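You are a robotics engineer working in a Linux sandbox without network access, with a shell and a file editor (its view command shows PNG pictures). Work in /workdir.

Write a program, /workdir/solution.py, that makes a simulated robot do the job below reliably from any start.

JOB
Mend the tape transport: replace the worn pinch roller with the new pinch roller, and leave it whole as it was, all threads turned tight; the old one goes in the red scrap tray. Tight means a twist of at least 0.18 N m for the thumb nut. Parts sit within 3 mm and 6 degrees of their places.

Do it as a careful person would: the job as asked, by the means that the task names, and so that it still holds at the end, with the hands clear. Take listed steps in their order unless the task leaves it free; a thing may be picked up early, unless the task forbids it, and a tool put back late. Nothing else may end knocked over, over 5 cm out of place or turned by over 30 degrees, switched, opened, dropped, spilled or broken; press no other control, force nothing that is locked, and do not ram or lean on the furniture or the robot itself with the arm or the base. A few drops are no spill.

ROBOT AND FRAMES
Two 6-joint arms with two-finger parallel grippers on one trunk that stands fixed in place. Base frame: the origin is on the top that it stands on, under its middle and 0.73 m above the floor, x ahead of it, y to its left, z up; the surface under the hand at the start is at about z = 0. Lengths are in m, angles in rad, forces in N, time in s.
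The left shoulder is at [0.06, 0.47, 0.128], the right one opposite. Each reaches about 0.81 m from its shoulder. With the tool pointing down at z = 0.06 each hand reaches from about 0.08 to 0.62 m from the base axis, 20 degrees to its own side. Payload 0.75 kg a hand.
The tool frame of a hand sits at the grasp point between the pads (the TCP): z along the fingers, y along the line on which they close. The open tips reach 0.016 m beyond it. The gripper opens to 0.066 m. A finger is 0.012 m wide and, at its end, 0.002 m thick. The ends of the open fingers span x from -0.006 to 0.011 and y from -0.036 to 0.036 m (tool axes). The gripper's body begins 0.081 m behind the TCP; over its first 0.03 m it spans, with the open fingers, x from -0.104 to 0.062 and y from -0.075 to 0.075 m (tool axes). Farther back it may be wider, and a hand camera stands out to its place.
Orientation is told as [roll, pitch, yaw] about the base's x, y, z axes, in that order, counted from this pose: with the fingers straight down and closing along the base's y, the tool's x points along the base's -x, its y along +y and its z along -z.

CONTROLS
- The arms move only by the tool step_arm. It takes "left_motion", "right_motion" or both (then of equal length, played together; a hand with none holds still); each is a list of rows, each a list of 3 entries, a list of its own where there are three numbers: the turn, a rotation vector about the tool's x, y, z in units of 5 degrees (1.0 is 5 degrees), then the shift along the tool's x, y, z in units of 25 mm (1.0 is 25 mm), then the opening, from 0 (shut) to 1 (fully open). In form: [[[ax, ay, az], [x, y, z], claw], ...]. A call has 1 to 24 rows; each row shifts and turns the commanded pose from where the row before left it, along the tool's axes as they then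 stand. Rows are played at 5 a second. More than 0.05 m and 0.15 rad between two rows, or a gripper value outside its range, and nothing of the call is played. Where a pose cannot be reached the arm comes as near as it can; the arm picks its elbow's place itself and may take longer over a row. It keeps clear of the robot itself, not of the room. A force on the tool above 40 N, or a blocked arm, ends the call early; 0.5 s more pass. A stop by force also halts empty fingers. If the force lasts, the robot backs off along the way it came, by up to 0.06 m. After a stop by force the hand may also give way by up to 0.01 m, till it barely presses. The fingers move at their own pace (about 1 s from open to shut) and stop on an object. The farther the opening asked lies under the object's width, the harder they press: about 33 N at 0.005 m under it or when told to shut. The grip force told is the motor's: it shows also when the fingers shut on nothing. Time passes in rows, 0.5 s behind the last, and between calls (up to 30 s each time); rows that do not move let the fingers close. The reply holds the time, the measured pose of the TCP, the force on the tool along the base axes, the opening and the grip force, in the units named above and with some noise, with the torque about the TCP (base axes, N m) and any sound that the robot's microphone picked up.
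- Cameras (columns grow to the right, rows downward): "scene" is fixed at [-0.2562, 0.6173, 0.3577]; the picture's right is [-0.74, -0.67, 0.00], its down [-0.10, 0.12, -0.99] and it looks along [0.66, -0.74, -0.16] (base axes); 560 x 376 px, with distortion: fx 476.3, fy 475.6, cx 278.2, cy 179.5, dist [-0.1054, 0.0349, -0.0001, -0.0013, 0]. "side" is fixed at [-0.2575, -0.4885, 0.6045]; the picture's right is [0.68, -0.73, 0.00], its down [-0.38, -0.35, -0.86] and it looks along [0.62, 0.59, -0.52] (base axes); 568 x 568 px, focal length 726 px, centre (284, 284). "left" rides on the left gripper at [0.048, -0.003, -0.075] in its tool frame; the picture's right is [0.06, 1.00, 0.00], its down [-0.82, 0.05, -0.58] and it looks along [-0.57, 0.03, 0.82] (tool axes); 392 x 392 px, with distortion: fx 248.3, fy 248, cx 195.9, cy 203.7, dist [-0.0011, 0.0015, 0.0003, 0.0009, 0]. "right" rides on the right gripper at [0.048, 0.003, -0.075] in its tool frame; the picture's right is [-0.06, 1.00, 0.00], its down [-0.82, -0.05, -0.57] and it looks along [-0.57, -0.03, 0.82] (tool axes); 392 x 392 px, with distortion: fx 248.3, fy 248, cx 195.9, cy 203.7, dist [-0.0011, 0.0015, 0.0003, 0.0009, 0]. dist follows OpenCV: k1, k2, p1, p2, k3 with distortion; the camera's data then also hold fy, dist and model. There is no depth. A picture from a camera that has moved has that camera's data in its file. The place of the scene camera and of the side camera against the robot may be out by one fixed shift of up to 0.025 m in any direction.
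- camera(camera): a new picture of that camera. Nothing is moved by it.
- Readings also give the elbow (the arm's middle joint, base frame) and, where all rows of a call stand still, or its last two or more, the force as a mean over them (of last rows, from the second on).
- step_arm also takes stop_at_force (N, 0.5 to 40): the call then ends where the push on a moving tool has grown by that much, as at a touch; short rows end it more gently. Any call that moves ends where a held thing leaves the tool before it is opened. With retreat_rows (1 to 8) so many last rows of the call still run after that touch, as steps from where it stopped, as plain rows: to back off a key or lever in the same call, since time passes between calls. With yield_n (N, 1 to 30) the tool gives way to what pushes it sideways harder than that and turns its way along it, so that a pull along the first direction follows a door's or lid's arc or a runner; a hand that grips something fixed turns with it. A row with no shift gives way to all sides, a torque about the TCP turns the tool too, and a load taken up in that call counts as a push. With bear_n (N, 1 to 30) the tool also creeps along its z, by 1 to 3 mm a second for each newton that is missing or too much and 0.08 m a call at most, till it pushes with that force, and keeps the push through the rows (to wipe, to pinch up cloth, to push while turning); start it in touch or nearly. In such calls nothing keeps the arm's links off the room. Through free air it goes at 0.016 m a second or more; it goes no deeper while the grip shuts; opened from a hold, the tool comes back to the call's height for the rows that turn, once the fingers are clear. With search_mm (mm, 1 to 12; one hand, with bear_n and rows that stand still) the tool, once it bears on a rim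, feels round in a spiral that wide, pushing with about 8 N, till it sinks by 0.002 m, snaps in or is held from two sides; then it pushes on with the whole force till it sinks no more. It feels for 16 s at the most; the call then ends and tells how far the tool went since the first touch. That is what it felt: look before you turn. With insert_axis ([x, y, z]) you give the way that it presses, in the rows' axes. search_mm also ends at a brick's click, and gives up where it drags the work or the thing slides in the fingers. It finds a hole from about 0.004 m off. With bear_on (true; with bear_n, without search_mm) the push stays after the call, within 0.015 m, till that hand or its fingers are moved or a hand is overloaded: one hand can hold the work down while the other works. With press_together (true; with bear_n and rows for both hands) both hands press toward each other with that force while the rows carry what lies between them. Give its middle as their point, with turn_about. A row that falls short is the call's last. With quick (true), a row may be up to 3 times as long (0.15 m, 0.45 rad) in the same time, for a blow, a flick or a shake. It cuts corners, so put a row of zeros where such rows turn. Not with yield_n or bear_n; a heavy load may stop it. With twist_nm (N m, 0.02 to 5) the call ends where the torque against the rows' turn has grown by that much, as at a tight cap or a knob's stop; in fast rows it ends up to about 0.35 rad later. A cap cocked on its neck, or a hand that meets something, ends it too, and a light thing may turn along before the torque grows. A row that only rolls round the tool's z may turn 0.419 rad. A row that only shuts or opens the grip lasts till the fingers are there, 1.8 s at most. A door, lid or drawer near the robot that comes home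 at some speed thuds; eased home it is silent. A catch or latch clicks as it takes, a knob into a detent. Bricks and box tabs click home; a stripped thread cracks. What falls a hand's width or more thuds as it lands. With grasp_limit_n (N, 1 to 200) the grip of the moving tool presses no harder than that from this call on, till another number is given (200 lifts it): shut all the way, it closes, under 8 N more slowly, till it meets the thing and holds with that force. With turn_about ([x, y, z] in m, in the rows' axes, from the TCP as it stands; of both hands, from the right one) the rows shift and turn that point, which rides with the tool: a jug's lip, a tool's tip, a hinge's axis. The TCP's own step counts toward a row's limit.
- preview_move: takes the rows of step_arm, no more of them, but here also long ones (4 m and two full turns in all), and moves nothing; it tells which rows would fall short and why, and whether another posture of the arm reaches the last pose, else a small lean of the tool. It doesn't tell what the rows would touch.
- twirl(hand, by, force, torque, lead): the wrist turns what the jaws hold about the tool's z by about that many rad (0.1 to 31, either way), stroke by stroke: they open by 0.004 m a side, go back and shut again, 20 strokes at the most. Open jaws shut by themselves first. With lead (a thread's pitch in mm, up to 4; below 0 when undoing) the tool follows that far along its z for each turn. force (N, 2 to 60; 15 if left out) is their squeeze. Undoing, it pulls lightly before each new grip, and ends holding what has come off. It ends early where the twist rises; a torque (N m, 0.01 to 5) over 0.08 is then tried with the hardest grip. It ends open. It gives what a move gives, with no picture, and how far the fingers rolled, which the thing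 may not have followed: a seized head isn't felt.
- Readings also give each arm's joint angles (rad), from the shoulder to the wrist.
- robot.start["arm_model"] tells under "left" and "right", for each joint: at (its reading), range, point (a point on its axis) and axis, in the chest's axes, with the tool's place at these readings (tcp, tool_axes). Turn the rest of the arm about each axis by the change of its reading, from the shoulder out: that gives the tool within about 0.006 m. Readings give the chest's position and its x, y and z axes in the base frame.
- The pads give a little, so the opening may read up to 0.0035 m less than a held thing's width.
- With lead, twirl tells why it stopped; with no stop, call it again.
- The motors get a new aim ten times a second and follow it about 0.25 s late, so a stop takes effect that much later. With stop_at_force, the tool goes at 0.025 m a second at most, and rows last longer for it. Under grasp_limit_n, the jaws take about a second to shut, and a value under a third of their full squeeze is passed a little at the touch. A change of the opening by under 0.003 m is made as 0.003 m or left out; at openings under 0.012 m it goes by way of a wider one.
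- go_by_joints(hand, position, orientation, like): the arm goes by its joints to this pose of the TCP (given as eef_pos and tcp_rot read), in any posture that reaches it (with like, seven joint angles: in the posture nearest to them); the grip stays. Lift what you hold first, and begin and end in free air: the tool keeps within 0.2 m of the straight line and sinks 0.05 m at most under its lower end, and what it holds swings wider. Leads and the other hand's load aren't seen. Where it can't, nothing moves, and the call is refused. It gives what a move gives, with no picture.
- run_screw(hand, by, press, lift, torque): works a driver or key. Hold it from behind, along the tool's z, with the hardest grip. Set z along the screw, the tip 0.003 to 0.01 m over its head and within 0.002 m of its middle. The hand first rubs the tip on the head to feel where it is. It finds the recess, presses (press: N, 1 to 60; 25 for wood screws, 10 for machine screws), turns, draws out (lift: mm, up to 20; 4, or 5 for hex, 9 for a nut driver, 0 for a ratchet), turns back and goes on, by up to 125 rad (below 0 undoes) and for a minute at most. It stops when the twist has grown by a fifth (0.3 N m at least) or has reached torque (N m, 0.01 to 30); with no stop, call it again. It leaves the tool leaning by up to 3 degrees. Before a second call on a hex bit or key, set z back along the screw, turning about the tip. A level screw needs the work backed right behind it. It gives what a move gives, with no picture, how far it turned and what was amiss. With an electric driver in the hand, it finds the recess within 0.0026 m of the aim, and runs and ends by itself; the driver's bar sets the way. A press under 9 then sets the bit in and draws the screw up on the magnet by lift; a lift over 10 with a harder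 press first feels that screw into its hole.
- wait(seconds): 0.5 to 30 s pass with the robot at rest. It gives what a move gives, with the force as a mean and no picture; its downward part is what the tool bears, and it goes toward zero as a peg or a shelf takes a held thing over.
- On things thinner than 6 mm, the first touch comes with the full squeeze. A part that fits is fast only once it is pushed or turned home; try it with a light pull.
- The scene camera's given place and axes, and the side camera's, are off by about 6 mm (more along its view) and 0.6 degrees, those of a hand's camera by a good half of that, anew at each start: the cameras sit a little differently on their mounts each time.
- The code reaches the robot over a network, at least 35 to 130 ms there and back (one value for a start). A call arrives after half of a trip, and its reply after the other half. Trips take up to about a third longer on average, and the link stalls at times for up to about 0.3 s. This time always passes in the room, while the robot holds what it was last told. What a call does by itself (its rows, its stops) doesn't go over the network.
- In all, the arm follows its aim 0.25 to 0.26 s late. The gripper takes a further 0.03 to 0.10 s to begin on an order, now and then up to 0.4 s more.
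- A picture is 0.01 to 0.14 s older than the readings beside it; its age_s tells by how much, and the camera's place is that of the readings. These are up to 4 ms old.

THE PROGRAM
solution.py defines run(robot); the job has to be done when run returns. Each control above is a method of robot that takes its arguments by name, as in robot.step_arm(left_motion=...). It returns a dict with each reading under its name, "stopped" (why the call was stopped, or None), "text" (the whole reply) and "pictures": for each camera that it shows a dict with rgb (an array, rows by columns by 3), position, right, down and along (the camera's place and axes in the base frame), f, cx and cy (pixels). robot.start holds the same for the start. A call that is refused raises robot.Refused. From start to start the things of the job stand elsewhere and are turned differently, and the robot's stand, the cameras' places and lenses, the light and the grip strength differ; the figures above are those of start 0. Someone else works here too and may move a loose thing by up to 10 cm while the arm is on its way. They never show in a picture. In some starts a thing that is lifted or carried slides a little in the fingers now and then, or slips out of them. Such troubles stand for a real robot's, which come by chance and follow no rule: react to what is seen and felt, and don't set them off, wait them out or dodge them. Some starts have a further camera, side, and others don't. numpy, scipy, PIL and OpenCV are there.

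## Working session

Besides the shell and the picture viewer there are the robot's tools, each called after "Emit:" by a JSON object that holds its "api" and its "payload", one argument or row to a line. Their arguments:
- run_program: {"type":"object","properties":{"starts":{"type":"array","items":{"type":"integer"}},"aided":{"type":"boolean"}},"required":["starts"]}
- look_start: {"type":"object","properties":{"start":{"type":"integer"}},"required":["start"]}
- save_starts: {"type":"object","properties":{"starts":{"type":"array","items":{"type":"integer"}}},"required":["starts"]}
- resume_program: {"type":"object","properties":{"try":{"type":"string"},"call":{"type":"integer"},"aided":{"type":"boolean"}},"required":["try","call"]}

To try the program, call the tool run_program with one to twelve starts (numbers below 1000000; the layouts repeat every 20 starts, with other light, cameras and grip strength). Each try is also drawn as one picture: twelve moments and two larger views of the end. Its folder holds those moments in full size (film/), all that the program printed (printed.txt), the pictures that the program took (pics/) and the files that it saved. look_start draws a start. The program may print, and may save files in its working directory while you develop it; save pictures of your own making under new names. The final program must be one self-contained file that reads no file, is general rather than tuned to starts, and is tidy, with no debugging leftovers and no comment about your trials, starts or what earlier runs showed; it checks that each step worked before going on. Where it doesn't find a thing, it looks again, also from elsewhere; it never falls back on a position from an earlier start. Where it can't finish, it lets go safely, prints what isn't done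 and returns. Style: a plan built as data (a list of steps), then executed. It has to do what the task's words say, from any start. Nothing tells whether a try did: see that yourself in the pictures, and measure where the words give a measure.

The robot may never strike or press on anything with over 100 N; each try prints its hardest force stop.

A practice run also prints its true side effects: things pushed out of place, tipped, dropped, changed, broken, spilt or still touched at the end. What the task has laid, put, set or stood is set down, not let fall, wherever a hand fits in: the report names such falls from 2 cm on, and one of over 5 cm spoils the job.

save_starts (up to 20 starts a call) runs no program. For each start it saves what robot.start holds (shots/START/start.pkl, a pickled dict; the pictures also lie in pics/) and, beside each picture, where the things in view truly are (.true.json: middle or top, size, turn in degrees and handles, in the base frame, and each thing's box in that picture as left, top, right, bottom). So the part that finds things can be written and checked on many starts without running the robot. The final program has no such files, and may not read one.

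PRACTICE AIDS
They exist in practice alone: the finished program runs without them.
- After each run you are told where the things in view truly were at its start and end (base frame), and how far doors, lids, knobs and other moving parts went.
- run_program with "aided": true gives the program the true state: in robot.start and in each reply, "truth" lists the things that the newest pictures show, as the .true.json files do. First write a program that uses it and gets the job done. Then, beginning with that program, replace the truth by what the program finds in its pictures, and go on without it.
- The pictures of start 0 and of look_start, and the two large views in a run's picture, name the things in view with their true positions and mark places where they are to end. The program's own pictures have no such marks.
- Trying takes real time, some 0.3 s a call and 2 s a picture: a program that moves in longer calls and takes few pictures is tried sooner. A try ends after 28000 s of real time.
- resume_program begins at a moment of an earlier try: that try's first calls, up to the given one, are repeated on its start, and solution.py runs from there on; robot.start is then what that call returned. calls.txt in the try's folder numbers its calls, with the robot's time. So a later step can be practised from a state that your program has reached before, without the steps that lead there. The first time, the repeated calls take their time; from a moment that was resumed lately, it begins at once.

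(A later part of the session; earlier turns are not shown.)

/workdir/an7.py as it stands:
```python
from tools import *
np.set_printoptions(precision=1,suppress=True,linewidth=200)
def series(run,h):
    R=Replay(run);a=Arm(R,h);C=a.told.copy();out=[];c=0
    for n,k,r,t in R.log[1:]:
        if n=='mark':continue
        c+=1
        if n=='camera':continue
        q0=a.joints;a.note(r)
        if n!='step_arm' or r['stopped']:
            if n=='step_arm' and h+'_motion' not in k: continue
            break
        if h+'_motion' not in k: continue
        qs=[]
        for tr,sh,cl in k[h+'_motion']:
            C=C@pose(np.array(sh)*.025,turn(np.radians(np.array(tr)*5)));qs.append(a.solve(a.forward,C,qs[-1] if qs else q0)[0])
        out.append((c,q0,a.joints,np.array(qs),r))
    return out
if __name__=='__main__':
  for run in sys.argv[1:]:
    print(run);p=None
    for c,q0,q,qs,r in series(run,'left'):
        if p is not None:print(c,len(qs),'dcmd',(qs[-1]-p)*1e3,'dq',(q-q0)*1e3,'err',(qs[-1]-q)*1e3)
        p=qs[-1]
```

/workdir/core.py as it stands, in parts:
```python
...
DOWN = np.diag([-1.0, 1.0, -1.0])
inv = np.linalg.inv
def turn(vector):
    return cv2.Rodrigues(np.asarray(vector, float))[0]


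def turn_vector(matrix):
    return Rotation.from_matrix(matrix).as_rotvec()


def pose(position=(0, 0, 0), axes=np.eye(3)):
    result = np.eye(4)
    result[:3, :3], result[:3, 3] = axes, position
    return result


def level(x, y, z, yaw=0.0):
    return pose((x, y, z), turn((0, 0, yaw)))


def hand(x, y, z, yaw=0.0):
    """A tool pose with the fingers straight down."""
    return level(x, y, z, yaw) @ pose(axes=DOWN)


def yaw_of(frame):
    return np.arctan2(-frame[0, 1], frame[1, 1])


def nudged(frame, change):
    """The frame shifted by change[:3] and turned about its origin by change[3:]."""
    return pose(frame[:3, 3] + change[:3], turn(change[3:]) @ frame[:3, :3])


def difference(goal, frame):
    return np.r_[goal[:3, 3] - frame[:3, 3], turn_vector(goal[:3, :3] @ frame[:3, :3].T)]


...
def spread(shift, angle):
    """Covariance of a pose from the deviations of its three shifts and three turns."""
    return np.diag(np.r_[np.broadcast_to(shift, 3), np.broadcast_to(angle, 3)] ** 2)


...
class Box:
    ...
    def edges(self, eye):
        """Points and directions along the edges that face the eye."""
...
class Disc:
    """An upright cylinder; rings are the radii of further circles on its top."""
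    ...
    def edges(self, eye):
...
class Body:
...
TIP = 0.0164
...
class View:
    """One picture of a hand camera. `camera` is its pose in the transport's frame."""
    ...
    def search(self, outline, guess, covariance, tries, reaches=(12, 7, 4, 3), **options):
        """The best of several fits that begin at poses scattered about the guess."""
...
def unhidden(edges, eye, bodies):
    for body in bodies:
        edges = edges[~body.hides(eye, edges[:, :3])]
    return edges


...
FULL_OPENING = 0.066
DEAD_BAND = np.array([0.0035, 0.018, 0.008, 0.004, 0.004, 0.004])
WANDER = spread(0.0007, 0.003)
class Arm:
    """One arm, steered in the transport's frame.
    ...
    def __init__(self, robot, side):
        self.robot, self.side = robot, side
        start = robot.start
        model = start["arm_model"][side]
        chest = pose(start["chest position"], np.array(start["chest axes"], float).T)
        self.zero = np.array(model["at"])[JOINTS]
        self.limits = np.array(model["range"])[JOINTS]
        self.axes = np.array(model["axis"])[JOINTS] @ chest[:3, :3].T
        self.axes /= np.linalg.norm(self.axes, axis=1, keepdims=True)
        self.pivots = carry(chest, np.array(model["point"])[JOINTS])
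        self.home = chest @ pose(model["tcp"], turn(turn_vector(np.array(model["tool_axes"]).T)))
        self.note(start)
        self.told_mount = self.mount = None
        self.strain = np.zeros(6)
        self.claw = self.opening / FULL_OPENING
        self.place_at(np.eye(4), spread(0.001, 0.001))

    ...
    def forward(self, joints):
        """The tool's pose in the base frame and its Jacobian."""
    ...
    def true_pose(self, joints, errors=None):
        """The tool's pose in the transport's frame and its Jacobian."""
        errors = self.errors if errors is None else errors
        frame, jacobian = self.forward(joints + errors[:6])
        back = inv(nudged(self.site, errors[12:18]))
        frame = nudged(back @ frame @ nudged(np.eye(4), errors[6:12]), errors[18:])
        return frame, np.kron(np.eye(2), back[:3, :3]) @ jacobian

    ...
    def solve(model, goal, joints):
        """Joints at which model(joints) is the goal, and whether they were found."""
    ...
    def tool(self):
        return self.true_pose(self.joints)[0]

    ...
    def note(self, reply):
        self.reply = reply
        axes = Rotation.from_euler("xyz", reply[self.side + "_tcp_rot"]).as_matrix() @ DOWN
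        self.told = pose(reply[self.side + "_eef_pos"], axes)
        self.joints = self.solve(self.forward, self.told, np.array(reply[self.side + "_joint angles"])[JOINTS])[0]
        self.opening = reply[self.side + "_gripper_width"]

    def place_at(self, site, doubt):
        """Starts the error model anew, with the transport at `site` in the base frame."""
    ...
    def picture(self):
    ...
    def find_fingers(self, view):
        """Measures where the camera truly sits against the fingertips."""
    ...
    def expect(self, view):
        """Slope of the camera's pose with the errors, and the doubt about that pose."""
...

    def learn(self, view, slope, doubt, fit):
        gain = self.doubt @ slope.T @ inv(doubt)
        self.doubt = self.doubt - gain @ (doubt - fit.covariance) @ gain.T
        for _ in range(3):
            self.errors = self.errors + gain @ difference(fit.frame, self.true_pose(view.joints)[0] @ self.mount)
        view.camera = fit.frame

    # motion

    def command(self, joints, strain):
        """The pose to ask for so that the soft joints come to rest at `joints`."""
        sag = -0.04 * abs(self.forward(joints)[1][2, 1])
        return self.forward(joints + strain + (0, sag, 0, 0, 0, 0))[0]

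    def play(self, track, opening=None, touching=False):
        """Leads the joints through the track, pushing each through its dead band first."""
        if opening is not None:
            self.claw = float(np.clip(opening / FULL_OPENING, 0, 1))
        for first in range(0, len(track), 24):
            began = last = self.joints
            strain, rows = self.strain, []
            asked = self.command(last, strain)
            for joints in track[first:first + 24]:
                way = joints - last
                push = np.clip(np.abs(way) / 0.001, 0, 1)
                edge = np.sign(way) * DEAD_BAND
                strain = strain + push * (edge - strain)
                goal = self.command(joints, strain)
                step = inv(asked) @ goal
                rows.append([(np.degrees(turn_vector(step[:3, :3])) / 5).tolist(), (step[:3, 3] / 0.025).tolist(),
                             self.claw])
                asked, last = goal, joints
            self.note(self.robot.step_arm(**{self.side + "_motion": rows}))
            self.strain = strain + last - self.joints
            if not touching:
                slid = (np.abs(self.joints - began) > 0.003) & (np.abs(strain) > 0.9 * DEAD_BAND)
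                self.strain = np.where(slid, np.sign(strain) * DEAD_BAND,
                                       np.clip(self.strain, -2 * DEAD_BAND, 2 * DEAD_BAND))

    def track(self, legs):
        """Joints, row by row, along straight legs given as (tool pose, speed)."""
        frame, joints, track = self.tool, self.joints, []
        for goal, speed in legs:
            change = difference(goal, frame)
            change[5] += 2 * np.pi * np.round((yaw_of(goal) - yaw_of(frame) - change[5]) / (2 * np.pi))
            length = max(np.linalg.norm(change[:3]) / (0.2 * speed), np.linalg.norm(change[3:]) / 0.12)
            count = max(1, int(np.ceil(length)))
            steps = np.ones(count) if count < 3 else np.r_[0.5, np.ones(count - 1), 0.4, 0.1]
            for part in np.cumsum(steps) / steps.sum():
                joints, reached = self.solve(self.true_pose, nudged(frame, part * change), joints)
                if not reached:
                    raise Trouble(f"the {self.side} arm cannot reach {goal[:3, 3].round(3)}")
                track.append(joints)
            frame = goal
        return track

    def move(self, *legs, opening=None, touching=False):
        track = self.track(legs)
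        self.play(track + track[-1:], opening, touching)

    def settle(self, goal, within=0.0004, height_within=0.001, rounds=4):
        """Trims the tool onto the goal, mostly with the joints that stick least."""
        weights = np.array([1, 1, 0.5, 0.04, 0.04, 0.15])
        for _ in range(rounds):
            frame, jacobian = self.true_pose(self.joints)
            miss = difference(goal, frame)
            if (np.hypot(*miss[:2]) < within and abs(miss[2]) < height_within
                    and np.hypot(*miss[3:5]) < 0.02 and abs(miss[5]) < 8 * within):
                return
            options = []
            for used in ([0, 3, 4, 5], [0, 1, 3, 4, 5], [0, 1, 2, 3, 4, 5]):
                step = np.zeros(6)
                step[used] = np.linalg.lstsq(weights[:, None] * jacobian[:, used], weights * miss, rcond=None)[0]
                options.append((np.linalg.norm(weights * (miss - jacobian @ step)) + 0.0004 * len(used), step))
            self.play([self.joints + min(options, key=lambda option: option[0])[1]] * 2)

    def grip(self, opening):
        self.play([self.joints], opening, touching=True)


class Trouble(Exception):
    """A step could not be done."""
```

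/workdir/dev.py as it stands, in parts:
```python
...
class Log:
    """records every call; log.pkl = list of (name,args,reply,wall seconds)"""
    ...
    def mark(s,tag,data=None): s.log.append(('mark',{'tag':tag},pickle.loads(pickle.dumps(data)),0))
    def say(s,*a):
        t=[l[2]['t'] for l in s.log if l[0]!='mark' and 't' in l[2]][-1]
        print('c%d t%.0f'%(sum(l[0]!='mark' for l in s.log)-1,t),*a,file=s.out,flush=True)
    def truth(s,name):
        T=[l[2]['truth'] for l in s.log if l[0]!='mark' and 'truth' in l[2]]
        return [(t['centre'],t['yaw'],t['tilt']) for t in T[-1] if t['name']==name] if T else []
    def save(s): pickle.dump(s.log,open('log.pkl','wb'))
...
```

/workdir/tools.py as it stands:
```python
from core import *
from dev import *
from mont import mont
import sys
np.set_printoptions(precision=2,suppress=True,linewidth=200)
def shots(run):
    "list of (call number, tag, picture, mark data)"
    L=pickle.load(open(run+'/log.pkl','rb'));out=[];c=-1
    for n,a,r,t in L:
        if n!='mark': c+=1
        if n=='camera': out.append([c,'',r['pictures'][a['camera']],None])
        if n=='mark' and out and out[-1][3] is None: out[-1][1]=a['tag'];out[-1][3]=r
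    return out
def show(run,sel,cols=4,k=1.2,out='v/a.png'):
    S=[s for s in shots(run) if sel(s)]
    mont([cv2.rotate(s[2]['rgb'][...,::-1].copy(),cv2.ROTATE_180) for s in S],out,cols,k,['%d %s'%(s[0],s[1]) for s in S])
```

View /workdir/start0/pics/000_scene.png

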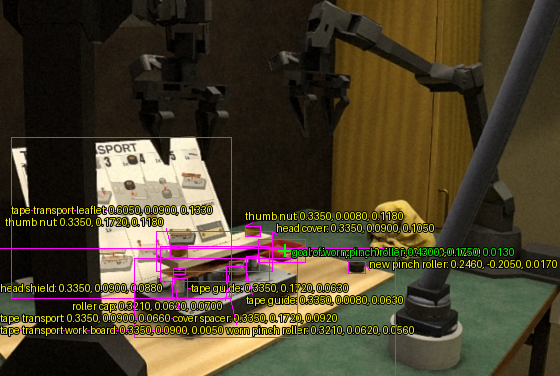

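View /workdir/start0/pics/000_side.png

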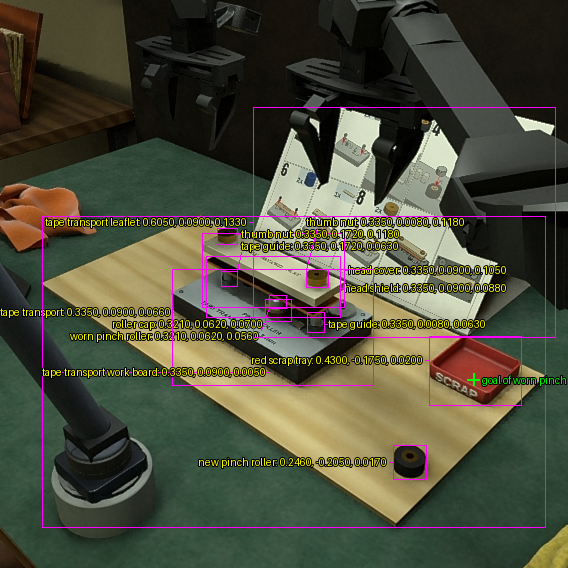

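```bash
cd /workdir && python3 an7.py runs/005_start0 runs/005_start8 | cut -c1-200; cat runs/005_start0/log.txt | cut -c1-260; ls runs/*
```

```text
runs/005_start0
5 17 dcmd [   60.3   232.   -164.7    34.9    -7.7 -1548.8] dq [   56.9   196.3  -147.     35.5   -13.6 -1549.7] err [ 3.8 10.  -7.2 -1.   4.4 -2. ]
7 18 dcmd [   7.2   37.6  102.9    1.5 -137.3 1589.4] dq [  10.1   40.8   84.     1.6 -126.  1580.3] err [ 0.9  6.8 11.6 -1.1 -6.9  7.1]
9 2 dcmd [-9.7 -0.1 -0.   1.7 -3.2  0.6] dq [-4.9  0.5  4.3 -1.1 -9.3  7.1] err [-3.9  6.3  7.2  1.7 -0.8  0.6]
10 2 dcmd [  9.3 -40.9  -0.1   0.2   1.8 -13.6] dq [ 6.1 -5.8  0.5 -0.9  0.6 -5.6] err [ -0.6 -28.8   6.6   2.8   0.4  -7.5]
11 2 dcmd [-10.8   0.   -0.1  -0.1  -2.1   1.4] dq [-7.7 -4.6  0.2  0.7 -0.4 -4.7] err [ -3.7 -24.1   6.2   2.   -1.4  -1.4]
12 2 dcmd [10.8 40.3  0.4 -0.1 -0.4  6.9] dq [ 6.1  9.9  1.5 -0.7 -1.   5.9] err [ 0.9  6.3  5.2  2.6 -0.9 -0.4]
13 3 dcmd [ -9.3  11.5  31.5  -0.  -41.   -7.7] dq [ -2.    5.7  28.    0.3 -39.2  -2.2] err [-6.5 12.1  8.7  2.2 -2.6 -5.8]
15 2 dcmd [-0.4  6.9  0.  -0.6 -0.1 -1.9] dq [-1.7  7.3  4.7 -0.1 -4.8 -3. ] err [-5.2 11.8  4.1  1.7  2.1 -4.7]
16 2 dcmd [  7.1 -39.3  -0.2   0.3  -1.6   6.7] dq [-0.8 -0.  -0.9  1.4  2.4 -1.1] err [  2.7 -27.5   4.8   0.7  -1.9   3.1]
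17 2 dcmd [-0.   0.6  0.  -0.   1.2  0. ] dq [ 0.3 -3.9  0.9 -0.6 -0.6  1.6] err [  2.4 -23.    3.9   1.3  -0.2   1.6]
18 2 dcmd [ 0.  -0.  -0.  -0.  -1.2  0. ] dq [ 0.3 -0.2 -0.5  0.   0.6  0.4] err [  2.1 -22.9   4.3   1.3  -2.    1.2]
19 1 dcmd [-0.  0. -0.  0.  0. -0.] dq [ 1.6 -0.6 -0.9  2.2  0.8  0.1] err [  0.5 -22.3   5.2  -0.9  -2.8   1.1]
runs/005_start8
5 16 dcmd [  113.8   228.3  -133.3   -37.5   -73.7 -1422.9] dq [  103.6   200.8  -123.6   -33.    -76.7 -1426.5] err [  4.6  11.8 -10.   -4.3  -0.   -0.5]
7 18 dcmd [  18.2   32.1  113.7   11.6 -126.2 1594.6] dq [  23.1   33.8   93.5    5.  -119.5 1597.2] err [-0.3 10.1 10.2  2.3 -6.8 -3.1]
9 2 dcmd [-14.    0.1  -0.2   3.8  -2.9 -21.8] dq [-13.1   1.    1.3   7.7  -4.9 -26.1] err [-1.1  9.1  8.7 -1.6 -4.8  1.1]
10 2 dcmd [ 13.1   0.1  -0.  -11.7   2.7  20.1] dq [ 6.9  0.3  2.2 -5.6 -0.7 19.4] err [ 5.1  9.   6.5 -7.6 -1.3  1.9]
11 2 dcmd [ -5.8 -37.2  -0.1   9.9  -5.4 -15.2] dq [ 0.7 -6.8  1.5 -1.5 -0.5 -5.9] err [ -1.4 -21.4   5.    3.7  -6.2  -7.4]
12 2 dcmd [-1.9 39.2  0.  -0.2 -2.1 -1. ] dq [-3.5  7.8  0.6  6.4 -3.5 -7. ] err [ 0.2 10.   4.4 -2.9 -4.8 -1.4]
13 3 dcmd [  8.7  11.8  39.1 -11.2 -47.4  13.9] dq [  3.1   8.8  35.6  -6.8 -47.9   8.2] err [ 5.8 13.   7.8 -7.2 -4.4  4.3]
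15 2 dcmd [ -8.3  -0.   -0.   11.2  -4.  -12.4] dq [-0.3  1.7  0.9  5.9 -3.9 -2.1] err [-2.3 11.3  6.9 -2.  -4.5 -6. ]
16 2 dcmd [ -0.   -0.   -0.  -10.7  -1.4  -0. ] dq [-0.9  0.3 -0.  -6.  -2.1 -8. ] err [-1.4 10.9  6.9 -6.6 -3.8  1.9]
17 2 dcmd [-0.1  0.   0.  11.2  5.5 13.7] dq [ 0.2  2.2  0.6  6.  -1.  10.3] err [-1.6  8.8  6.4 -1.4  2.6  5.3]
18 2 dcmd [ -0.  -36.3   0.  -10.7   1.5 -12.7] dq [-1.1 -1.7 -0.8 -4.5  2.3 -6.8] err [ -0.5 -25.8   7.2  -7.6   1.9  -0.6]
19 1 dcmd [-0.  0. -0.  0.  0.  0.] dq [ 3.1 -1.6  0.  -2.9 -2.6  4. ] err [ -3.5 -24.2   7.2  -4.7   4.5  -4.6]
c2 t2 look first [-2.3  9.5 -0.6] 0.9 83
c4 t4 look first [-0.2 -4.5  1.2] 0.96 299
c6 t9 look second [ 0.4 -0.7 -1.4] 0.98 507
c7 t13 over miss [ 0.4  0.6  0.4 -3.2 -1.7  4. ]
c8 t13 look nutL hover [-0.5  0.4 -0.8] 0.97 256
c12 t17 hover miss [ 0.4 -0.1  2.7 -2.5  2.5  2. ]
c13 t18 down miss [-0.4 -0.4 -2.8  1.7  6.1  2.1]
c14 t18 look nutL around [-0.2 -0.1 -0. ] 0.97 221
c18 t22 around miss [-0.2 -1.2 -0.3 -2.   1.   0.9]
c19 t24 grip 0.0269 [ 0.5 -0.4 -0.8  0.  -0.1  1.8]
c20 t24 look nutL gripped [0.2 0.2 0.3] 0.93 117
c21 t72 twirl {'by': -6.28, 'lead': -2.0, 'force': 25} 48 274 the arm has no room for the strokes ['fingers rolled: -1.169', 'strokes: 5', 'stopped: the arm has no room for the strokes'] 0.027 22.8 [ -0.6  83.4 130.1] 2.302320181133135 [0.8 0.2 1.6 0.1 1.3 3. 
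c22 t72 look nutL twirled [-0.3 -0.2 -0.1] 1.0 89
c22 t72 [([0.335, 0.172, 0.118], -22.0, 0), ([0.335, 0.008, 0.118], -90.0, 0)]
c23 t74 lift stopped in row 8 (left hand): the held thing left the tool; the commanded pose is now the measured one 0.0 [-1.2 -3.5  2.6 -5.9 -4.1 -3.6] [-1.2, -0.4, -0.5]
c24 t74 look nutL lifted [ 0.2 -0.2  0.2] 0.98 83
c24 t74 [([0.335, 0.172, 0.118], -33.0, 0), ([0.335, 0.008, 0.118], -90.0, 0)]
c26 t82 over miss [  0.3  -0.6   1.6  -4.3  -1.8 -11.4]
c27 t82 look nutL low [-0.6  0.8  0.7] 0.57 23
c28 t84 down [ -0.4  -0.7   3.1   0.3   4.6 -13. ] [2.5, -0.5, 4.7]
c31 t86 look nutL parked [0.4 0.9 1.4] 1.0 34
c31 t86 [205.5 380.7   9. ] [([0.335, 0.172, 0.118], -31.0, 0), ([0.335, 0.008, 0.118], -90.0, 0)]
c32 t91 over miss [ -3.7  -0.7   2.9  -6.9  -7.7 -11.4]
c33 t91 look nutR hover [ 0.2 -0.4 -1. ] 0.91 251
c37 t96 hover miss [  0.8   0.   -1.   -7.1 -11.9  -1.4]
c38 t97 down miss [-1.7  1.   3.7 -6.8 -2.6 -2.8]
c39 t97 look nutR around [0.1 0.  0.1] 0.96 254
c43 t102 around miss [ 0.4  1.4  0.6  7.6 -3.7 -4.8]
c44 t103 grip 0.0269 [-0.1 -0.4  0.2  0.7 -5.5 -8.8]
c45 t103 look nutR gripped [ 0.   0.1 -0. ] 0.95 162
c46 t146 twirl {'by': -6.28, 'lead': -2.0, 'force': 25} 43 374 the arm has no room for the strokes ['fingers rolled: -1.169', 'strokes: 5', 'stopped: the arm has no room for the strokes'] 0.0266 22.5 [  1.2 -83.1 131.6] 2.0784390725866277 [1.  0.7 0.9 0.1 1.6 
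c47 t146 look nutR twirled [-0.8 -0.1  0.4] 0.99 174
c47 t146 [([0.335, 0.172, 0.118], -5.0, 0), ([0.335, 0.008, 0.118], -24.0, 0)]
c48 t148 lift None 0.0262 [ -0.2  -0.5  21.1 -24.7 -18.    1.6] [-16.8, 21.6, -21.5]
c49 t148 look nutR lifted [ 0.  -1.2 -1. ] 0.99 173
c49 t148 [([0.335, 0.173, 0.118], -5.0, 1), ([0.335, 0.009, 0.12], -22.0, 1)]
runs/002_start0:
calls.txt
film
film.png
pics
printed.txt
solution.py

runs/003_start0:
calls.txt
film
film.png
log.pkl
pics
printed.txt
solution.py

runs/003_start1:
calls.txt
film
film.png
log.pkl
pics
printed.txt
solution.py

runs/004_start0:
calls.txt
film
film.png
fits.pkl
log.pkl
pics
printed.txt
solution.py

runs/004_start1:
calls.txt
film
film.png
fits.pkl
log.pkl
pics
printed.txt
solution.py

runs/005_start0:
calls.txt
film
film.png
log.pkl
log.txt
pics
printed.txt
solution.py

runs/005_start2:
calls.txt
film
film.png
log.pkl
log.txt
pics
printed.txt
solution.py

runs/005_start5:
calls.txt
film
film.png
log.pkl
log.txt
pics
printed.txt
solution.py

runs/005_start8:
calls.txt
film
film.png
log.pkl
log.txt
pics
printed.txt
solution.py
```

```bash
cd /workdir && python3 - <<'E'
s=open('core.py').read()
a=s.index("    # motion\n");b=s.index("class Trouble")
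new='''    # motion

    def sag(self, joints):
        return np.array([0, -0.04 * abs(self.forward(joints)[1][2, 1]), 0, 0, 0, 0])

    def command(self, joints, strain):
        """The pose to ask for so that the soft joints come to rest at `joints`."""
        return self.forward(joints + strain + self.sag(joints))[0]

    def play(self, track, touching=False, boldness=1.0, **options):
        """Leads the joints through the track, pushing each through its dead band first.

        The track holds joint angles, and plain numbers where the opening is to change.
        """
        began = last = self.joints
        asked, rows = self.command(last, self.strain), []
        strain, moving = np.clip(self.strain, -DEAD_BAND, DEAD_BAND), np.zeros(6)
        for entry in [last] * bool(np.any(strain != self.strain)) + list(track):
            if np.isscalar(entry):
                self.claw = float(np.clip(entry / FULL_OPENING, 0, 1))
                rows.append([[0, 0, 0], [0, 0, 0], self.claw])
                continue
            way = entry - last
            rolls_only = way[5] and not way[:5].any()
            if not rolls_only:
                push = np.clip(np.abs(way) / 0.001, 0, 1)
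                strain = strain + boldness * push * (np.sign(way) * DEAD_BAND - strain)
                moving = np.where(push > 0.5, np.sign(way), moving)
            goal = self.command(entry, strain)
            step = inv(asked) @ goal
            if rolls_only:
                shift, angle = np.zeros(3), np.array([0, 0, way[5] * self.roll_sense])
                parts = np.ceil(abs(way[5]) / ROLL_STEP)
            else:
                shift, angle = step[:3, 3], turn_vector(step[:3, :3])
                parts = max(1, np.ceil(np.linalg.norm(shift) / 0.049), np.ceil(np.linalg.norm(angle) / 0.148))
            for i in range(int(parts)):
                rows.append([(np.degrees(angle / parts) / 5).tolist(),
                             (turn(-angle * i / parts) @ shift / parts / 0.025).tolist(), self.claw])
            asked, last = goal, entry
        for first in range(0, len(rows), 24):
            self.note(self.robot.step_arm(**{self.side + "_motion": rows[first:first + 24]}, **options))
            if self.reply["stopped"]:
                self.strain = -self.sag(self.joints)
                return False
        self.strain = strain + last - self.joints
        if not touching:
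            slid = (np.abs(self.joints - began) > 0.002) & (moving != 0)
            self.strain = np.where(slid, moving * DEAD_BAND, np.clip(self.strain, -DEAD_BAND, DEAD_BAND))
        return True

    def reach(self, goal, near=None):
        """Joints that put the tool at the goal."""
        joints, reached = self.solve(self.true_pose, goal, self.joints if near is None else near)
        if not reached:
            raise Trouble(f"the {self.side} arm cannot reach {goal[:3, 3].round(3)}")
        return joints

    def track(self, legs):
        """Joints, row by row, along straight legs given as (tool pose, speed)."""
        frame, joints, track = self.tool, self.joints, []
        for goal, speed in legs:
            shift = goal[:3, 3] - frame[:3, 3]
            swing = (yaw_of(goal) - yaw_of(frame) + np.pi) % (2 * np.pi) - np.pi
            wrist = self.reach(pose(goal[:3, 3], frame[:3, :3]), joints)[5] - self.roll_sense * swing
            if abs(wrist) > 3.03:
                swing += 2 * np.pi * self.roll_sense * np.sign(wrist)
            lean = turn_vector(turn((0, 0, -swing)) @ goal[:3, :3] @ frame[:3, :3].T)
            length = max(np.linalg.norm(shift) / (0.2 * speed), (abs(swing) + np.linalg.norm(lean)) / 0.135)
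            count = max(1, int(np.ceil(length)))
            steps = np.ones(count) if count < 3 else np.r_[0.5, np.ones(count - 1), 0.4, 0.1]
            for part in np.cumsum(steps) / steps.sum():
                axes = turn((0, 0, part * swing)) @ turn(part * lean) @ frame[:3, :3]
                joints = self.reach(pose(frame[:3, 3] + part * shift, axes), joints)
                track.append(joints)
            frame = goal
        return track

    def move(self, *legs, opening=None, rest=1, **options):
        if opening is not None:
            self.claw = float(np.clip(opening / FULL_OPENING, 0, 1))
        track = self.track(legs)
        return self.play(track + track[-1:] * rest, **options)

    def settle(self, goal, within=0.0005, height_within=0.0015, rounds=4):
        """Trims the tool onto the goal, mostly with the joints that stick least."""
        weights = np.array([1, 1, within / height_within, 0.04, 0.04, 0.15])
        for attempt in range(rounds):
            frame, jacobian = self.true_pose(self.joints)
            miss = difference(goal, frame)
            if (np.hypot(*miss[:2]) < within and abs(miss[2]) < height_within
                    and np.hypot(*miss[3:5]) < 0.025 and abs(miss[5]) < 10 * within):
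                return
            options = []
            for used in ([0, 4, 5], [0, 1, 4, 5], [0, 1, 2, 3, 4, 5]):
                step = np.zeros(6)
                step[used] = np.linalg.lstsq(weights[:, None] * jacobian[:, used], weights * miss, rcond=None)[0]
                options.append((np.linalg.norm(weights * (miss - jacobian @ step)) + 0.6 * within * len(used), step))
            step = min(options, key=lambda option: option[0])[1]
            self.play([self.joints + 0.9 * step], boldness=0.9 ** attempt)

    def rolled(self, angle, joints=None):
        """The joints with the wrist alone set to this angle, counted anticlockwise from above."""
        return np.r_[(self.joints if joints is None else joints)[:5], -self.roll_sense * angle]

    @property
    def wrist(self):
        return -self.roll_sense * self.joints[5]

    def grip(self, opening, **options):
        return self.play([opening], touching=True, **options)


'''
s=s[:a]+new+s[b:]
s=s.replace("DEAD_BAND = np.array([0.0035, 0.018, 0.008, 0.004, 0.004, 0.004])","DEAD_BAND = np.array([0.002, 0.0155, 0.0065, 0.002, 0.002, 0.002])\nROLL_STEP = 0.415")
s=s.replace("        self.note(start)\n","        self.roll_sense = np.sign(self.axes[5] @ self.home[:3, 2])\n        self.note(start)\n")
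open('core.py','w').write(s)
E
python3 - <<'E'
import sys;sys.path.insert(0,'/workdir')
from core import *
import pickle
S=pickle.load(open('/workdir/shots/0/start.pkl','rb'))
class R: start=S
for h in('left','right'):
    a=Arm(R,h);print(h,a.roll_sense,a.limits.round(2).tolist(),a.joints.round(3),a.forward(a.joints)[1][5].round(2))
import json,glob
print(json.load(open(glob.glob('/workdir/shots/7/pics/*right*.true.json')[0])))
E
tail -30 runs/005_start0/printed.txt | cut -c1-300
```

```text
left -1.0 [[-3.05, 3.05], [-1.82, 1.22], [0.03, 3.11], [-3.05, 3.05], [-1.83, 2.2], [-3.05, 3.05]] [0.863 0.052 1.339 0.    1.763 0.862] [-1.    0.   -0.   -0.18 -0.    1.  ]
right 1.0 [[-3.05, 3.05], [-1.82, 1.22], [0.03, 3.11], [-3.05, 3.05], [-1.83, 2.2], [-3.05, 3.05]] [ 1.051  0.324  0.863 -0.002  1.964  1.05 ] [ 1.    0.   -0.    0.37 -0.   -1.  ]
{'time_s': 0.0, 'things': [{'name': 'tape guide', 'centre': [0.335, 0.172, 0.063], 'size': [0.022, 0.021, 0.036], 'yaw': -90.0, 'tilt': 0, 'foot_top_z': [0.045, 0.081]}, {'name': 'tape guide', 'centre': [0.335, 0.008, 0.063], 'size': [0.022, 0.021, 0.036], 'yaw': -90.0, 'tilt': 0, 'foot_top_z': [0.045, 0.081]}, {'name': 'new pinch roller', 'centre': [0.166, -0.161, 0.014], 'size': [0.034, 0.034, 0.016], 'yaw': 75.0, 'tilt': 24, 'foot_top_z': [-0.002, 0.03], 'box': [72, 0, 97, 7]}, {'name': 'roller cap', 'centre': [0.321, 0.062, 0.07], 'size': [0.024, 0.024, 0.011], 'yaw': -90.0, 'tilt': 0, 'foot_top_z': [0.065, 0.076], 'box': [287, 121, 303, 125]}, {'name': 'head shield', 'centre': [0.335, 0.09, 0.088], 'size': [0.2, 0.052, 0.015], 'yaw': -90.0, 'tilt': 0, 'foot_top_z': [0.081, 0.096], 'box': [237, 116, 401, 132]}, {'name': 'cover spacer', 'centre': [0.335, 0.008, 0.092], 'size': [0.018, 0.017, 0.014], 'yaw': -90.0, 'tilt': 0, 'foot_top_z':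 [0.085, 0.099]}, {'name': 'head cover', 'centre': [0.335, 0.09, 0.105], 'size': [0.208, 0.056, 0.012], 'yaw': -90.0, 'tilt': 0, 'foot_top_z': [0.099, 0.111], 'box': [235, 119, 401, 184]}, {'name': 'thumb nut', 'centre': [0.335, 0.172, 0.118], 'size': [0.028, 0.028, 0.014], 'yaw': -90.0, 'tilt': 0, 'foot_top_z': [0.111, 0.125]}, {'name': 'thumb nut', 'centre': [0.335, 0.008, 0.118], 'size': [0.028, 0.028, 0.014], 'yaw': -90.0, 'tilt': 0, 'foot_top_z': [0.111, 0.125], 'box': [247, 148, 276, 177]}, {'name': 'worn pinch roller', 'centre': [0.321, 0.062, 0.056], 'size': [0.034, 0.034, 0.016], 'yaw': -90.0, 'tilt': 0, 'foot_top_z': [0.048, 0.064], 'box': [275, 113, 307, 126]}, {'name': 'scrap', 'top': [0.314, -0.156, 0.013], 'size': [0.079, 0.079], 'yaw': -128.0}, {'name': 'red scrap tray', 'centre': [0.314, -0.156, 0.02], 'size': [0.085, 0.085, 0.022], 'yaw': -128.0, 'tilt': 0, 'foot_top_z': [0.009, 0.031], 'box': [72, 82, 159, 172]}, {'name': 'tape transport', 'centre': [0.335, 0.09, 0.066], 'size': [0.24, 0.15, 0.113], 'yaw': -90.0, 'tilt': 0, 'foot_top_z': [0.009, 0.122], 'box': [211, 62, 401, 195]}, {'name': 'tape transport work board', 'centre': [0.335, 0.09, 0.005], 'size': [0.66, 0.32, 0.009], 'yaw': -90.0, 'tilt': 0, 'foot_top_z': [0.0, 0.009], 'box': [10, -1, 401, 238]}, {'name': 'tape transport leaflet', 'centre': [0.605, 0.09, 0.133], 'size': [0.42, 0.193, 0.265], 'yaw': -90.0, 'tilt': 0, 'foot_top_z': [0.0, 0.265], 'box': [163, 225, 401, 408]}]}
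  File "<frozen runpy>", line 88, in _run_code
  File "solution.py", line 7, in run
    try: go(robot)
         ~~^^^^^^^
  File "solution.py", line 87, in go
    park(a,k,*spot)
    ~~~~^^^^^^^^^^^
  File "solution.py", line 53, in park
    over(a,up(t,.008));look(a,k+' low');a.move((up(t,-.002),.02),touching=True);R.say('down',difference(t,a.tool)*1e3,a.reply[a.side+'_contact_force'])
    ~~~~^^^^^^^^^^^^^^
  File "solution.py", line 41, in over
    a.move(*legs,opening=opening);R.say('over miss',difference(goal,a.tool)*1e3)
    ~~~~~~^^^^^^^^^^^^^^^^^^^^^^^
  File "/workdir/core.py", line 458, in move
    self.play(track + track[-1:], opening, touching)
    ~~~~~~~~~^^^^^^^^^^^^^^^^^^^^^^^^^^^^^^^^^^^^^^^
  File "/workdir/core.py", line 432, in play
    self.note(self.robot.step_arm(**{self.side + "_motion": rows}))
              ~~~~~~~~~~~~~~~~~~~^^^^^^^^^^^^^^^^^^^^^^^^^^^^^^^^^
  File "/workdir/dev.py", line 8, in f
    t=time.time();r=getattr(s.robot,n)(**k);s.log.append((n,k,r,time.time()-t))
                    ~~~~~~~~~~~~~~~~~~^^^^^
           ~~~~~~~~~~~~^^
Refused: row 1 steps farther than a row can; nothing moved
```

```bash
cd /workdir && sed -i 's/def play(self, track, touching=False, boldness=1.0, \*\*options):/def play(self, track, touching=False, boldness=1.0, roll_step=ROLL_STEP, **options):/; s/parts = np.ceil(abs(way\[5\]) \/ ROLL_STEP)/parts = np.ceil(abs(way[5]) \/ roll_step)/' core.py && cat > solution.py <<'E'
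import sys,os; sys.path.insert(0,'/workdir')
from core import *
from dev import *
np.set_printoptions(precision=1,suppress=True,linewidth=200)
def run(robot):
    robot=Log(robot)
    try: go(robot)
    except Trouble as e: robot.say('TROUBLE',e);print(e)
    finally: robot.save()
def go(R):
    variant=int(os.getcwd().split('start')[-1])
    Y=R.truth('tape transport')[0][0][1]
    seen={}
    def remember():
        for n in('new pinch roller','red scrap tray'):
            if R.truth(n): seen[n]=R.truth(n)[0]
    remember()
    A={h:Arm(R,h) for h in('left','right')};L,Rr=A['left'],A['right']
    for a in A.values(): a.place_at(level(.335,Y,0),spread((.005,.005,.002),(.004,.004,.01)))
    P={'cover':Body('head cover',[Box(0,0,.056,.208,0,.012,.005)],level(0,0,.099)),
       'shield':Body('head shield',[Box(0,0,.052,.2,0,.004,.005)],level(0,0,.081)),
       'cap':Body('roller cap',[Disc(0,0,.012,0,.011)],level(-.014,-.028,.065)),
       'worn':Body('worn pinch roller',[Disc(0,0,.017,0,.016)],level(-.014,-.028,.048))}
    for s,y in(('L',.082),('R',-.082)):
        P['nut'+s]=Body('thumb nut',[Disc(0,0,.0137,.003,.014,(.0035,))],level(0,y,.111))
        P['spacer'+s]=Body('cover spacer',[Disc(0,0,.009,0,.014)],level(0,y,.085))
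    SEAT={k:P[k].frame for k in P};SEAT['new']=SEAT['worn']
    F=[Body('board',[Box(0,0,.32,.66,0,.009,.012)]),Body('deck',[Box(0,0,.15,.24,.009,.045,.006)]+[Disc(0,y,.011,.045,.081) for y in(.082,-.082)]+[Disc(0,y,.003,.081,.122,drawn=False) for y in(.082,-.082)])]
    moved=set();held={};looked={}
    GRASP={'cover':(.002,.012,.056),'shield':(.0065,.015,.036),'cap':(.002,.011,.024),'worn':(.004,.016,.034),'new':(.004,.016,.034)}
    for s in'LR': GRASP['nut'+s]=(.004,.014,.028);GRASP['spacer'+s]=(.003,.014,.018)
    def look(a,tag,tries=1):
        v=a.picture();remember()
        if tries>1: a.find_fingers(v)
        for k,(b,G) in held.items(): P[k].frame=b.tool@G
        B=F+list(P.values());D=F+[P[k] for k in P if k not in moved]
        out=lambda C:np.vstack([unhidden(b.edges(C[:3,3]),C[:3,3],[o for o in B if o is not b]) for b in D])
        sl,d=a.expect(v);f=v.search(out,v.camera,d,tries,moves_camera=True);e=difference(f.frame@inv(a.mount),v.camera@inv(a.mount))
        if f.support>.6 and len(f.hits)>30: a.learn(v,sl,d,f)
        R.mark(tag,dict(camera=v.camera,mount=a.mount,opening=a.opening,parts={k:P[k].frame for k in P},held=list(held),side=a.side,moved=moved,tool=a.tool))
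        R.say('look',tag,e[:3]*1e3,round(f.support,2),len(f.hits))
    force=lambda a:(a.reply[a.side+'_contact_force'],a.reply[a.side+'_torque'][2],a.reply['stopped'])
    def go_to(a,goal,tag,**k):
        m=difference(goal,a.tool)*1e3;a.settle(goal,**k);R.say(tag,'miss',m[:3],'->',difference(goal,a.tool)*1e3)
    up=lambda f,d:nudged(f,np.array([0,0,d,0,0,0]))
    def over(a,goal,opening=None,z=.155):
        t=a.tool;legs=[]
        if t[2,3]<z-.01: legs.append((up(t,z-t[2,3]),.1))
        legs.append((up(goal,max(z-goal[2,3],0)),.2))
        if goal[2,3]<z: legs.append((goal,.12))
        a.move(*legs,opening=opening);R.say('over miss',difference(goal,a.tool)*1e3,a.reply['stopped'],a.opening)
    def around(a,k,yaw=0.,off=.0025):
        tipz,top,width=GRASP[k]
        x,y,z=P[k].frame[:3,3];g=hand(x,y,z+tipz+TIP,yaw)@pose((-off,0,0));hov=up(g,top-tipz+.007)
        over(a,hov,min(.066,width+.012));look(a,k+' hover');go_to(a,hov,'hover',within=.001,height_within=.004)
        a.move((g,.04));look(a,k+' around');go_to(a,g,'around');return g
    def take(a,k,yaw=0.,off=.0025):
        g=around(a,k,yaw,off);f=P[k].frame
        a.grip(0);R.say('grip',a.opening,difference(g,a.tool)*1e3);moved.add(k)
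        G=inv(a.tool)@f;G[1,3]=0
        G[:3,:3]=inv(hand(0,0,0,yaw))[:3,:3]@f[:3,:3];held[k]=(a,G);look(a,k+' gripped')
        if a.opening<.005: raise Trouble('empty '+k)
    def lift(a,k,z):
        t=a.tool;g=up(t,z-(t@held[k][1])[2,3]);a.move((g,.03));R.say('lift',a.opening,difference(g,a.tool)*1e3,force(a));look(a,k+' lifted');R.say(R.truth(P[k].name))
        if a.opening<.005: raise Trouble('lost '+k)
    def release(a,k,t):
        P[k].frame=a.tool@held[k][1];del held[k];a.grip(min(.066,a.opening+.012));a.move((up(t,.02),.06),(up(t,.05),.1))
    def park(a,k,x,y,yaw=0.,z=.009):
        G=held[k][1];t=hand(0,0,0,yaw);t[:3,3]=np.array([x,y,z])-(t@G)[:3,3]
        over(a,up(t,.008));look(a,k+' low');a.move((up(t,-.002),.02),touching=True);R.say('down',difference(t,a.tool)*1e3,force(a))
        release(a,k,t);f=P[k].frame;P[k].frame=level(f[0,3],f[1,3],z,yaw_of(f));look(a,k+' parked');R.say(P[k].frame[:3,3]*1e3+(335,Y*1e3,0),R.truth(P[k].name))
    def peck(a,k,t,entry,o,depth=.008):
        g=nudged(t,np.array([o[0],o[1],entry+.004-SEAT[k][2,3],0,0,0]));a.move((up(g,.004),.04),(g,.02));look(a,k+' test');go_to(a,g,'test',height_within=.002)
        g=up(g,-.004-depth);a.move((g,.015),touching=True);m=difference(g,a.tool);R.say('PECK',k,o,m*1e3,force(a));look(a,k+' tested');R.say(R.truth(P[k].name))
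        return m[2]>-.004
    def tolerance(a,k,entry,offs):
        t=SEAT[k]@inv(held[k][1])
        for o in offs: peck(a,k,t,entry,np.array(o)*1e-3)
        a.move((up(a.tool,.02),.04))
    RING=[(0,0)]+[(r*np.cos(u),r*np.sin(u)) for r in(.0013,.0026) for u in np.array([0,3,1,4,2,5])*np.pi/3]
    def fit_on(a,k,entry,yaw=0.,press=.003):
        G=held[k][1];t=SEAT[k]@inv(G)
        if k not in('cover','shield'): t=hand(0,0,0,yaw);t[:3,3]=SEAT[k][:3,3]-(t@G)[:3,3]
        over(a,up(t,entry+.012-SEAT[k][2,3]));look(a,k+' above')
        for o in RING[:9]:
            if peck(a,k,t,entry,o): break
        else: raise Trouble('no fit '+k)
        a.move((up(t,-press),.03),touching=True);R.say('SEAT',k,difference(t,a.tool)*1e3,force(a));look(a,k+' seated');R.say(R.truth(P[k].name))
        release(a,k,t);P[k].frame=SEAT[k];look(a,k+' left');R.say(R.truth(P[k].name))
    END=2.9
    def wrist_to(a,g,w):
        return g@pose(axes=turn((0,0,-(w+a.roll_sense*a.reach(pose(g[:3,3],a.tool[:3,:3]))[5]) + (yaw_of(g)-yaw_of(a.tool)))))
    def back(a,centre,z,w):
        "open, correct the place, roll back"
        yaw=yaw_of(a.tool);q=a.reach(hand(*centre,z,yaw));q[5]=a.joints[5]
        opt={}
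        if variant==6 and not a.__dict__.get('noquick'): opt=dict(quick=True,roll_step=.8)
        try: a.play([a.joints,.036,q,a.rolled(w,q)],**opt)
        except R.Refused as e:
            R.say('REFUSED',e);a.noquick=True;a.claw=0;a.play([a.joints,.036,q,a.rolled(w,q)])
    def undo(a,k):
        c=SEAT[k][:2,3];z=.115+TIP;done=0
        for i in range(16):
            t0=a.tool;w0=a.wrist;q=a.reach(up(t0,.004));t1=time.time()
            a.play([.02,q,a.rolled(END,q)],touching=True);done+=a.wrist-w0
            rise=a.tool[2,3]-t0[2,3];R.say('stroke',i,round(done/6.283,2),'z0',round((t0[2,3]-z)*1e3,1),'xy',(t0[:2,3]-c)*1e3,(a.tool[:2,3]-c)*1e3,'rise',round(rise*1e3,1),a.opening,force(a),round(time.time()-t1))
            if i in(0,1,5) or i>7 or rise>.0028: look(a,k+' stroke');R.say(R.truth('thumb nut'))
            if rise>.0028:
                t=a.tool;a.move((up(t,.005),.02),touching=True);R.say('pull',(a.tool[2,3]-t[2,3])*1e3,force(a))
                if a.tool[2,3]-t[2,3]>.003: break
            z=.115+TIP+done/6.283*.001;t1=time.time();back(a,c,z,-END);R.say('back',round(time.time()-t1),round(a.wrist,2))
            if i<2 or np.hypot(*(a.tool[:2,3]-c))>.0012: look(a,k+' back');go_to(a,hand(*c,z,yaw_of(a.tool)),'back',height_within=.002)
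        else: raise Trouble('nut')
        moved.add(k);G=inv(t0)@level(*c,z-TIP-.004+.0);G[1,3]=0;G[:3,:3]=DOWN;held[k]=(a,G)
    def do_up(a,k,limit):
        c=SEAT[k][:2,3];G=held[k][1];a.play([a.rolled(END)]);yaw=yaw_of(a.tool);t=hand(0,0,0,yaw);t[:3,3]=SEAT[k][:3,3]-(t@G)[:3,3]
        for o in RING[:5]:
            peck(a,k,t,.122,o,.005);t0=a.tool;q=a.reach(up(t0,-.004))
            a.play([q,a.rolled(-END,q)],touching=True,twist_nm=.15);t1=a.tool;R.say('start',(t1[2,3]-t0[2,3])*1e3,a.wrist,force(a));look(a,k+' started');R.say(R.truth('thumb nut'))
            a.move((up(t1,.006),.02),touching=True);r=a.tool[2,3]-t1[2,3];R.say('pull',r*1e3,force(a))
            if r<.003: break
            a.play([a.rolled(END)])
        else: raise Trouble('no thread')
        del held[k];P[k].frame=SEAT[k];done=5.8
        for i in range(16):
            z=max(.111,.122-done/6.283*.001)+.004+TIP;back(a,c,z,END)
            if i<1 or np.hypot(*(a.tool[:2,3]-c))>.0012: look(a,k+' back');go_to(a,hand(*c,z,yaw_of(a.tool)),'back',height_within=.002)
            w0=a.wrist;t0=a.tool;t1=time.time();a.play([.02,a.rolled(-END)],touching=True,twist_nm=.12,grasp_limit_n=limit);done+=w0-a.wrist
            R.say('stroke',i,round(done/6.283,2),'z0',round((t0[2,3]-z)*1e3,1),'xy',(t0[:2,3]-c)*1e3,a.opening,a.reply[a.side+'_grip_force'],round(a.wrist,3),force(a),round(time.time()-t1));look(a,k+' stroke');R.say(R.truth('thumb nut'))
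            if a.reply['stopped']:
                R.say(a.reply['text'])
                if done>8*6.283: break
        back(a,c,.115+TIP,1.5);a.grip(0,grasp_limit_n=200)
        for tq in(.1,.2,.3,.45,.6,.9,1.3):
            w0=a.wrist;t0=force(a);a.play([a.rolled(a.wrist-.48)],touching=True,roll_step=.02,twist_nm=tq);R.say('TIGHT',tq,round(a.wrist-w0,3),t0,force(a),a.opening,[l for l in a.reply['text'].split('\n') if not l.startswith(('left','right','chest','t:'))]);look(a,k+' tight');R.say(R.truth('thumb nut'))
            if variant!=5 and tq==.3: break
        a.grip(.04);a.move((up(a.tool,.04),.08))
    Rr.move((hand(-.05,-.26,.2),.2));look(Rr,'first',20)
    L.move((hand(-.02,.15,.22),.2));look(L,'first',20);L.move((hand(0,.09,.19,-1.57),.2));look(L,'second')
    ra=L
    if Y<.06: ra=Rr
    def away(a=L): over(a,hand(-.04,.25 if a is L else -.27,.2),z=.17)
    for k,a,spot in(('nutL',L,(-.13,.29)),('nutR',ra,(-.13,.235) if ra is L else(0,-.17))):
        if a is Rr: away();Rr.move((hand(-.03,-.14,.18,1.2),.2));look(Rr,'second')
        around(a,k,-1.57 if a is L else 1.57,off=0);undo(a,k);lift(a,k,.135)
        if variant in(5,6): do_up(a,k,10 if variant==5 else 200);return
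        park(a,k,*spot)
        if a is Rr: away(Rr)
    OFF=[(0,0),(1,0),(0,1.5),(-2,0),(0,-3)]
    take(L,'cover',-np.pi/2);lift(L,'cover',.135)
    if variant==8: tolerance(L,'cover',.122,OFF)
    park(L,'cover',.01,.285)
    for k,a,spot in(('spacerL',L,(-.13,.18)),('spacerR',ra,(-.13,.125) if ra is L else(-.06,-.17))):
        if a is Rr: away()
        x,y=P[k].frame[:2,3];over(a,hand(x,y,.16),.03);look(a,k+' high')
        take(a,k);lift(a,k,.135)
        if variant==3 and k=='spacerL': tolerance(L,k,.122,OFF)
        park(a,k,*spot)
        if a is Rr: away(Rr)
    over(L,hand(-.05,.03,.15),.066);look(L,'shield front')
    take(L,'shield',-np.pi/2);lift(L,'shield',.135)
    if variant==3: tolerance(L,'shield',.122,OFF)
    park(L,'shield',.01,.195)
    for g in(hand(-.03,.02,.15),hand(0,.05,.155,-1.57)):
        over(L,g,.066);look(L,'bare')
    take(L,'cap');lift(L,'cap',.1)
    if variant==8: tolerance(L,'cap',.074,OFF)
    park(L,'cap',-.13,.07)
    take(L,'worn');lift(L,'worn',.09)
    if variant in(3,8):
        tolerance(L,'worn',.074,OFF);park(L,'worn',-.125,-.02)
        for g in(hand(-.014,-.028,.11),hand(-.03,-.01,.13),hand(-.014,-.01,.15,-1.57),hand(-.09,.01,.1,-.4),hand(-.06,.2,.2),hand(-.12,.2,.12)):
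            over(L,g,.066,z=.15);look(L,'empty')
        return
    H=(-.125,-Y+.005);park(L,'worn',*H);away();away(Rr);look(Rr,'right');over(Rr,hand(H[0]+.02,H[1]-.02,.13));look(Rr,'right')
    take(Rr,'worn');lift(Rr,'worn',.06);c=np.array(seen['red scrap tray'][0])-(.335,Y,0);park(Rr,'worn',c[0],c[1],0.8,.013)
    c=np.array(seen['new pinch roller'][0])-(.335,Y,0);over(Rr,hand(c[0],c[1],.12),.066);look(Rr,'new high');c=np.array(seen['new pinch roller'][0])-(.335,Y,0)
    P['new']=Body('new pinch roller',[Disc(0,0,.017,0,.016)],level(c[0],c[1],c[2]-.008));moved.add('new')
    take(Rr,'new');lift(Rr,'new',.06);park(Rr,'new',*H);away(Rr)
    take(L,'new');lift(L,'new',.06);fit_on(L,'new',.074)
    take(L,'cap');lift(L,'cap',.06);fit_on(L,'cap',.074,press=.008)
    take(L,'shield');lift(L,'shield',.06);fit_on(L,'shield',.122)
    for k,a in(('spacerR',ra),('spacerL',L)):
        if a is Rr: away()
        take(a,k);lift(a,k,.06);fit_on(a,k,.122)
        if a is Rr: away(Rr)
    take(L,'cover');lift(L,'cover',.06);fit_on(L,'cover',.122)
E
cat > fake.py <<'E'
"""kinematic stand-in to catch coding errors: no contacts"""
import pickle,sys,os,json,glob,numpy as np
sys.path.insert(0,'/workdir')
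from core import *
class Fake:
    class Refused(Exception): pass
    def __init__(s,n):
        s.start=pickle.load(open('/workdir/shots/%d/start.pkl'%n,'rb'));T={}
        for f in glob.glob('/workdir/shots/%d/pics/*.true.json'%n):
            for t in json.load(open(f))['things']:
                if 'centre' in t:T[(t['name'],tuple(t['centre']))]=t
        s.start['truth']=list(T.values());s.A={h:Arm(s,h) for h in('left','right')};s.r=dict(s.start);s.C={h:s.A[h].told for h in s.A};s.q={h:s.A[h].joints for h in s.A};s.t=0
        s.M={h:inv(s.C[h])@View(s.start['pictures'][h]).told for h in s.A}
    def step_arm(s,**k):
        r=dict(s.r);r['stopped']=None;r['text']=''
        for h in s.A:
            rows=k.get(h+'_motion')
            if not rows: continue
            assert len(rows)<=24
            for tr,sh,cl in rows:
                tr=np.radians(np.array(tr)*5);sh=np.array(sh)*.025
                pure=not sh.any() and not tr[:2].any()
                if np.linalg.norm(sh)>.05 or np.linalg.norm(tr)>(.419 if pure else .15): raise s.Refused('row %s %s'%(tr,sh))
                s.C[h]=s.C[h]@pose(sh,turn(tr));a=s.A[h];qc,ok=a.solve(a.forward,s.C[h],s.q[h]);assert ok
                qc=qc-a.sag(qc);s.q[h]=np.clip(s.q[h],qc-DEAD_BAND,qc+DEAD_BAND)
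                if (s.q[h]<a.limits[:,0]).any() or (s.q[h]>a.limits[:,1]).any(): print('LIMIT',h,s.q[h])
            f=a.forward(s.q[h])[0];r[h+'_eef_pos']=f[:3,3];r[h+'_tcp_rot']=Rotation.from_matrix(f[:3,:3]@DOWN).as_euler('xyz')
            r[h+'_joint angles']=np.insert(s.q[h],2,0);r[h+'_gripper_width']=max(cl*.066,.02);s.t+=len(rows)*.2+.6
        r['t']=s.t;s.r=r;return r
    def camera(s,camera):
        p=dict(s.start['pictures'][camera]);c=s.A[camera].forward(s.q[camera])[0]@s.M[camera]
        p.update(position=c[:3,3],right=c[:3,0],down=c[:3,1],along=c[:3,2],rgb=p['rgb']*0);return {'pictures':{camera:p},'truth':s.start['truth']}
if __name__=='__main__':
    n=int(sys.argv[1]);os.makedirs('/tmp/f_start%d'%n,exist_ok=True);os.chdir('/tmp/f_start%d'%n)
    import solution;solution.run(Fake(n))
E
for n in 0 2 3 6 8; do python3 fake.py $n 2>&1 | tail -5; tail -n 2 /tmp/f_start$n/log.txt | cut -c1-200; done
```

```text
c281 t364 look cover left [0. 0. 0.] 0.0 68
c281 t364 [([0.335, 0.09, 0.105], -90.0, 0)]
c290 t377 look cover left [0. 0. 0.] 0.0 68
c290 t377 [([0.335, 0.04, 0.105], -90.0, 0)]
c205 t263 over miss [-0.1 -0.1  0.  -0.4  0.3  0.1] None 0.066
c206 t263 look empty [0. 0. 0.] 0.0 125
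no thread
c55 t75 pull 5.9750610583513275 ([0.7, 0.0, -0.2], -0.02, None)
c56 t79 TROUBLE no thread
c206 t267 over miss [-0.  -0.1  0.  -0.3  0.2  0.1] None 0.066
c207 t267 look empty [0. 0. 0.] 0.0 127
```

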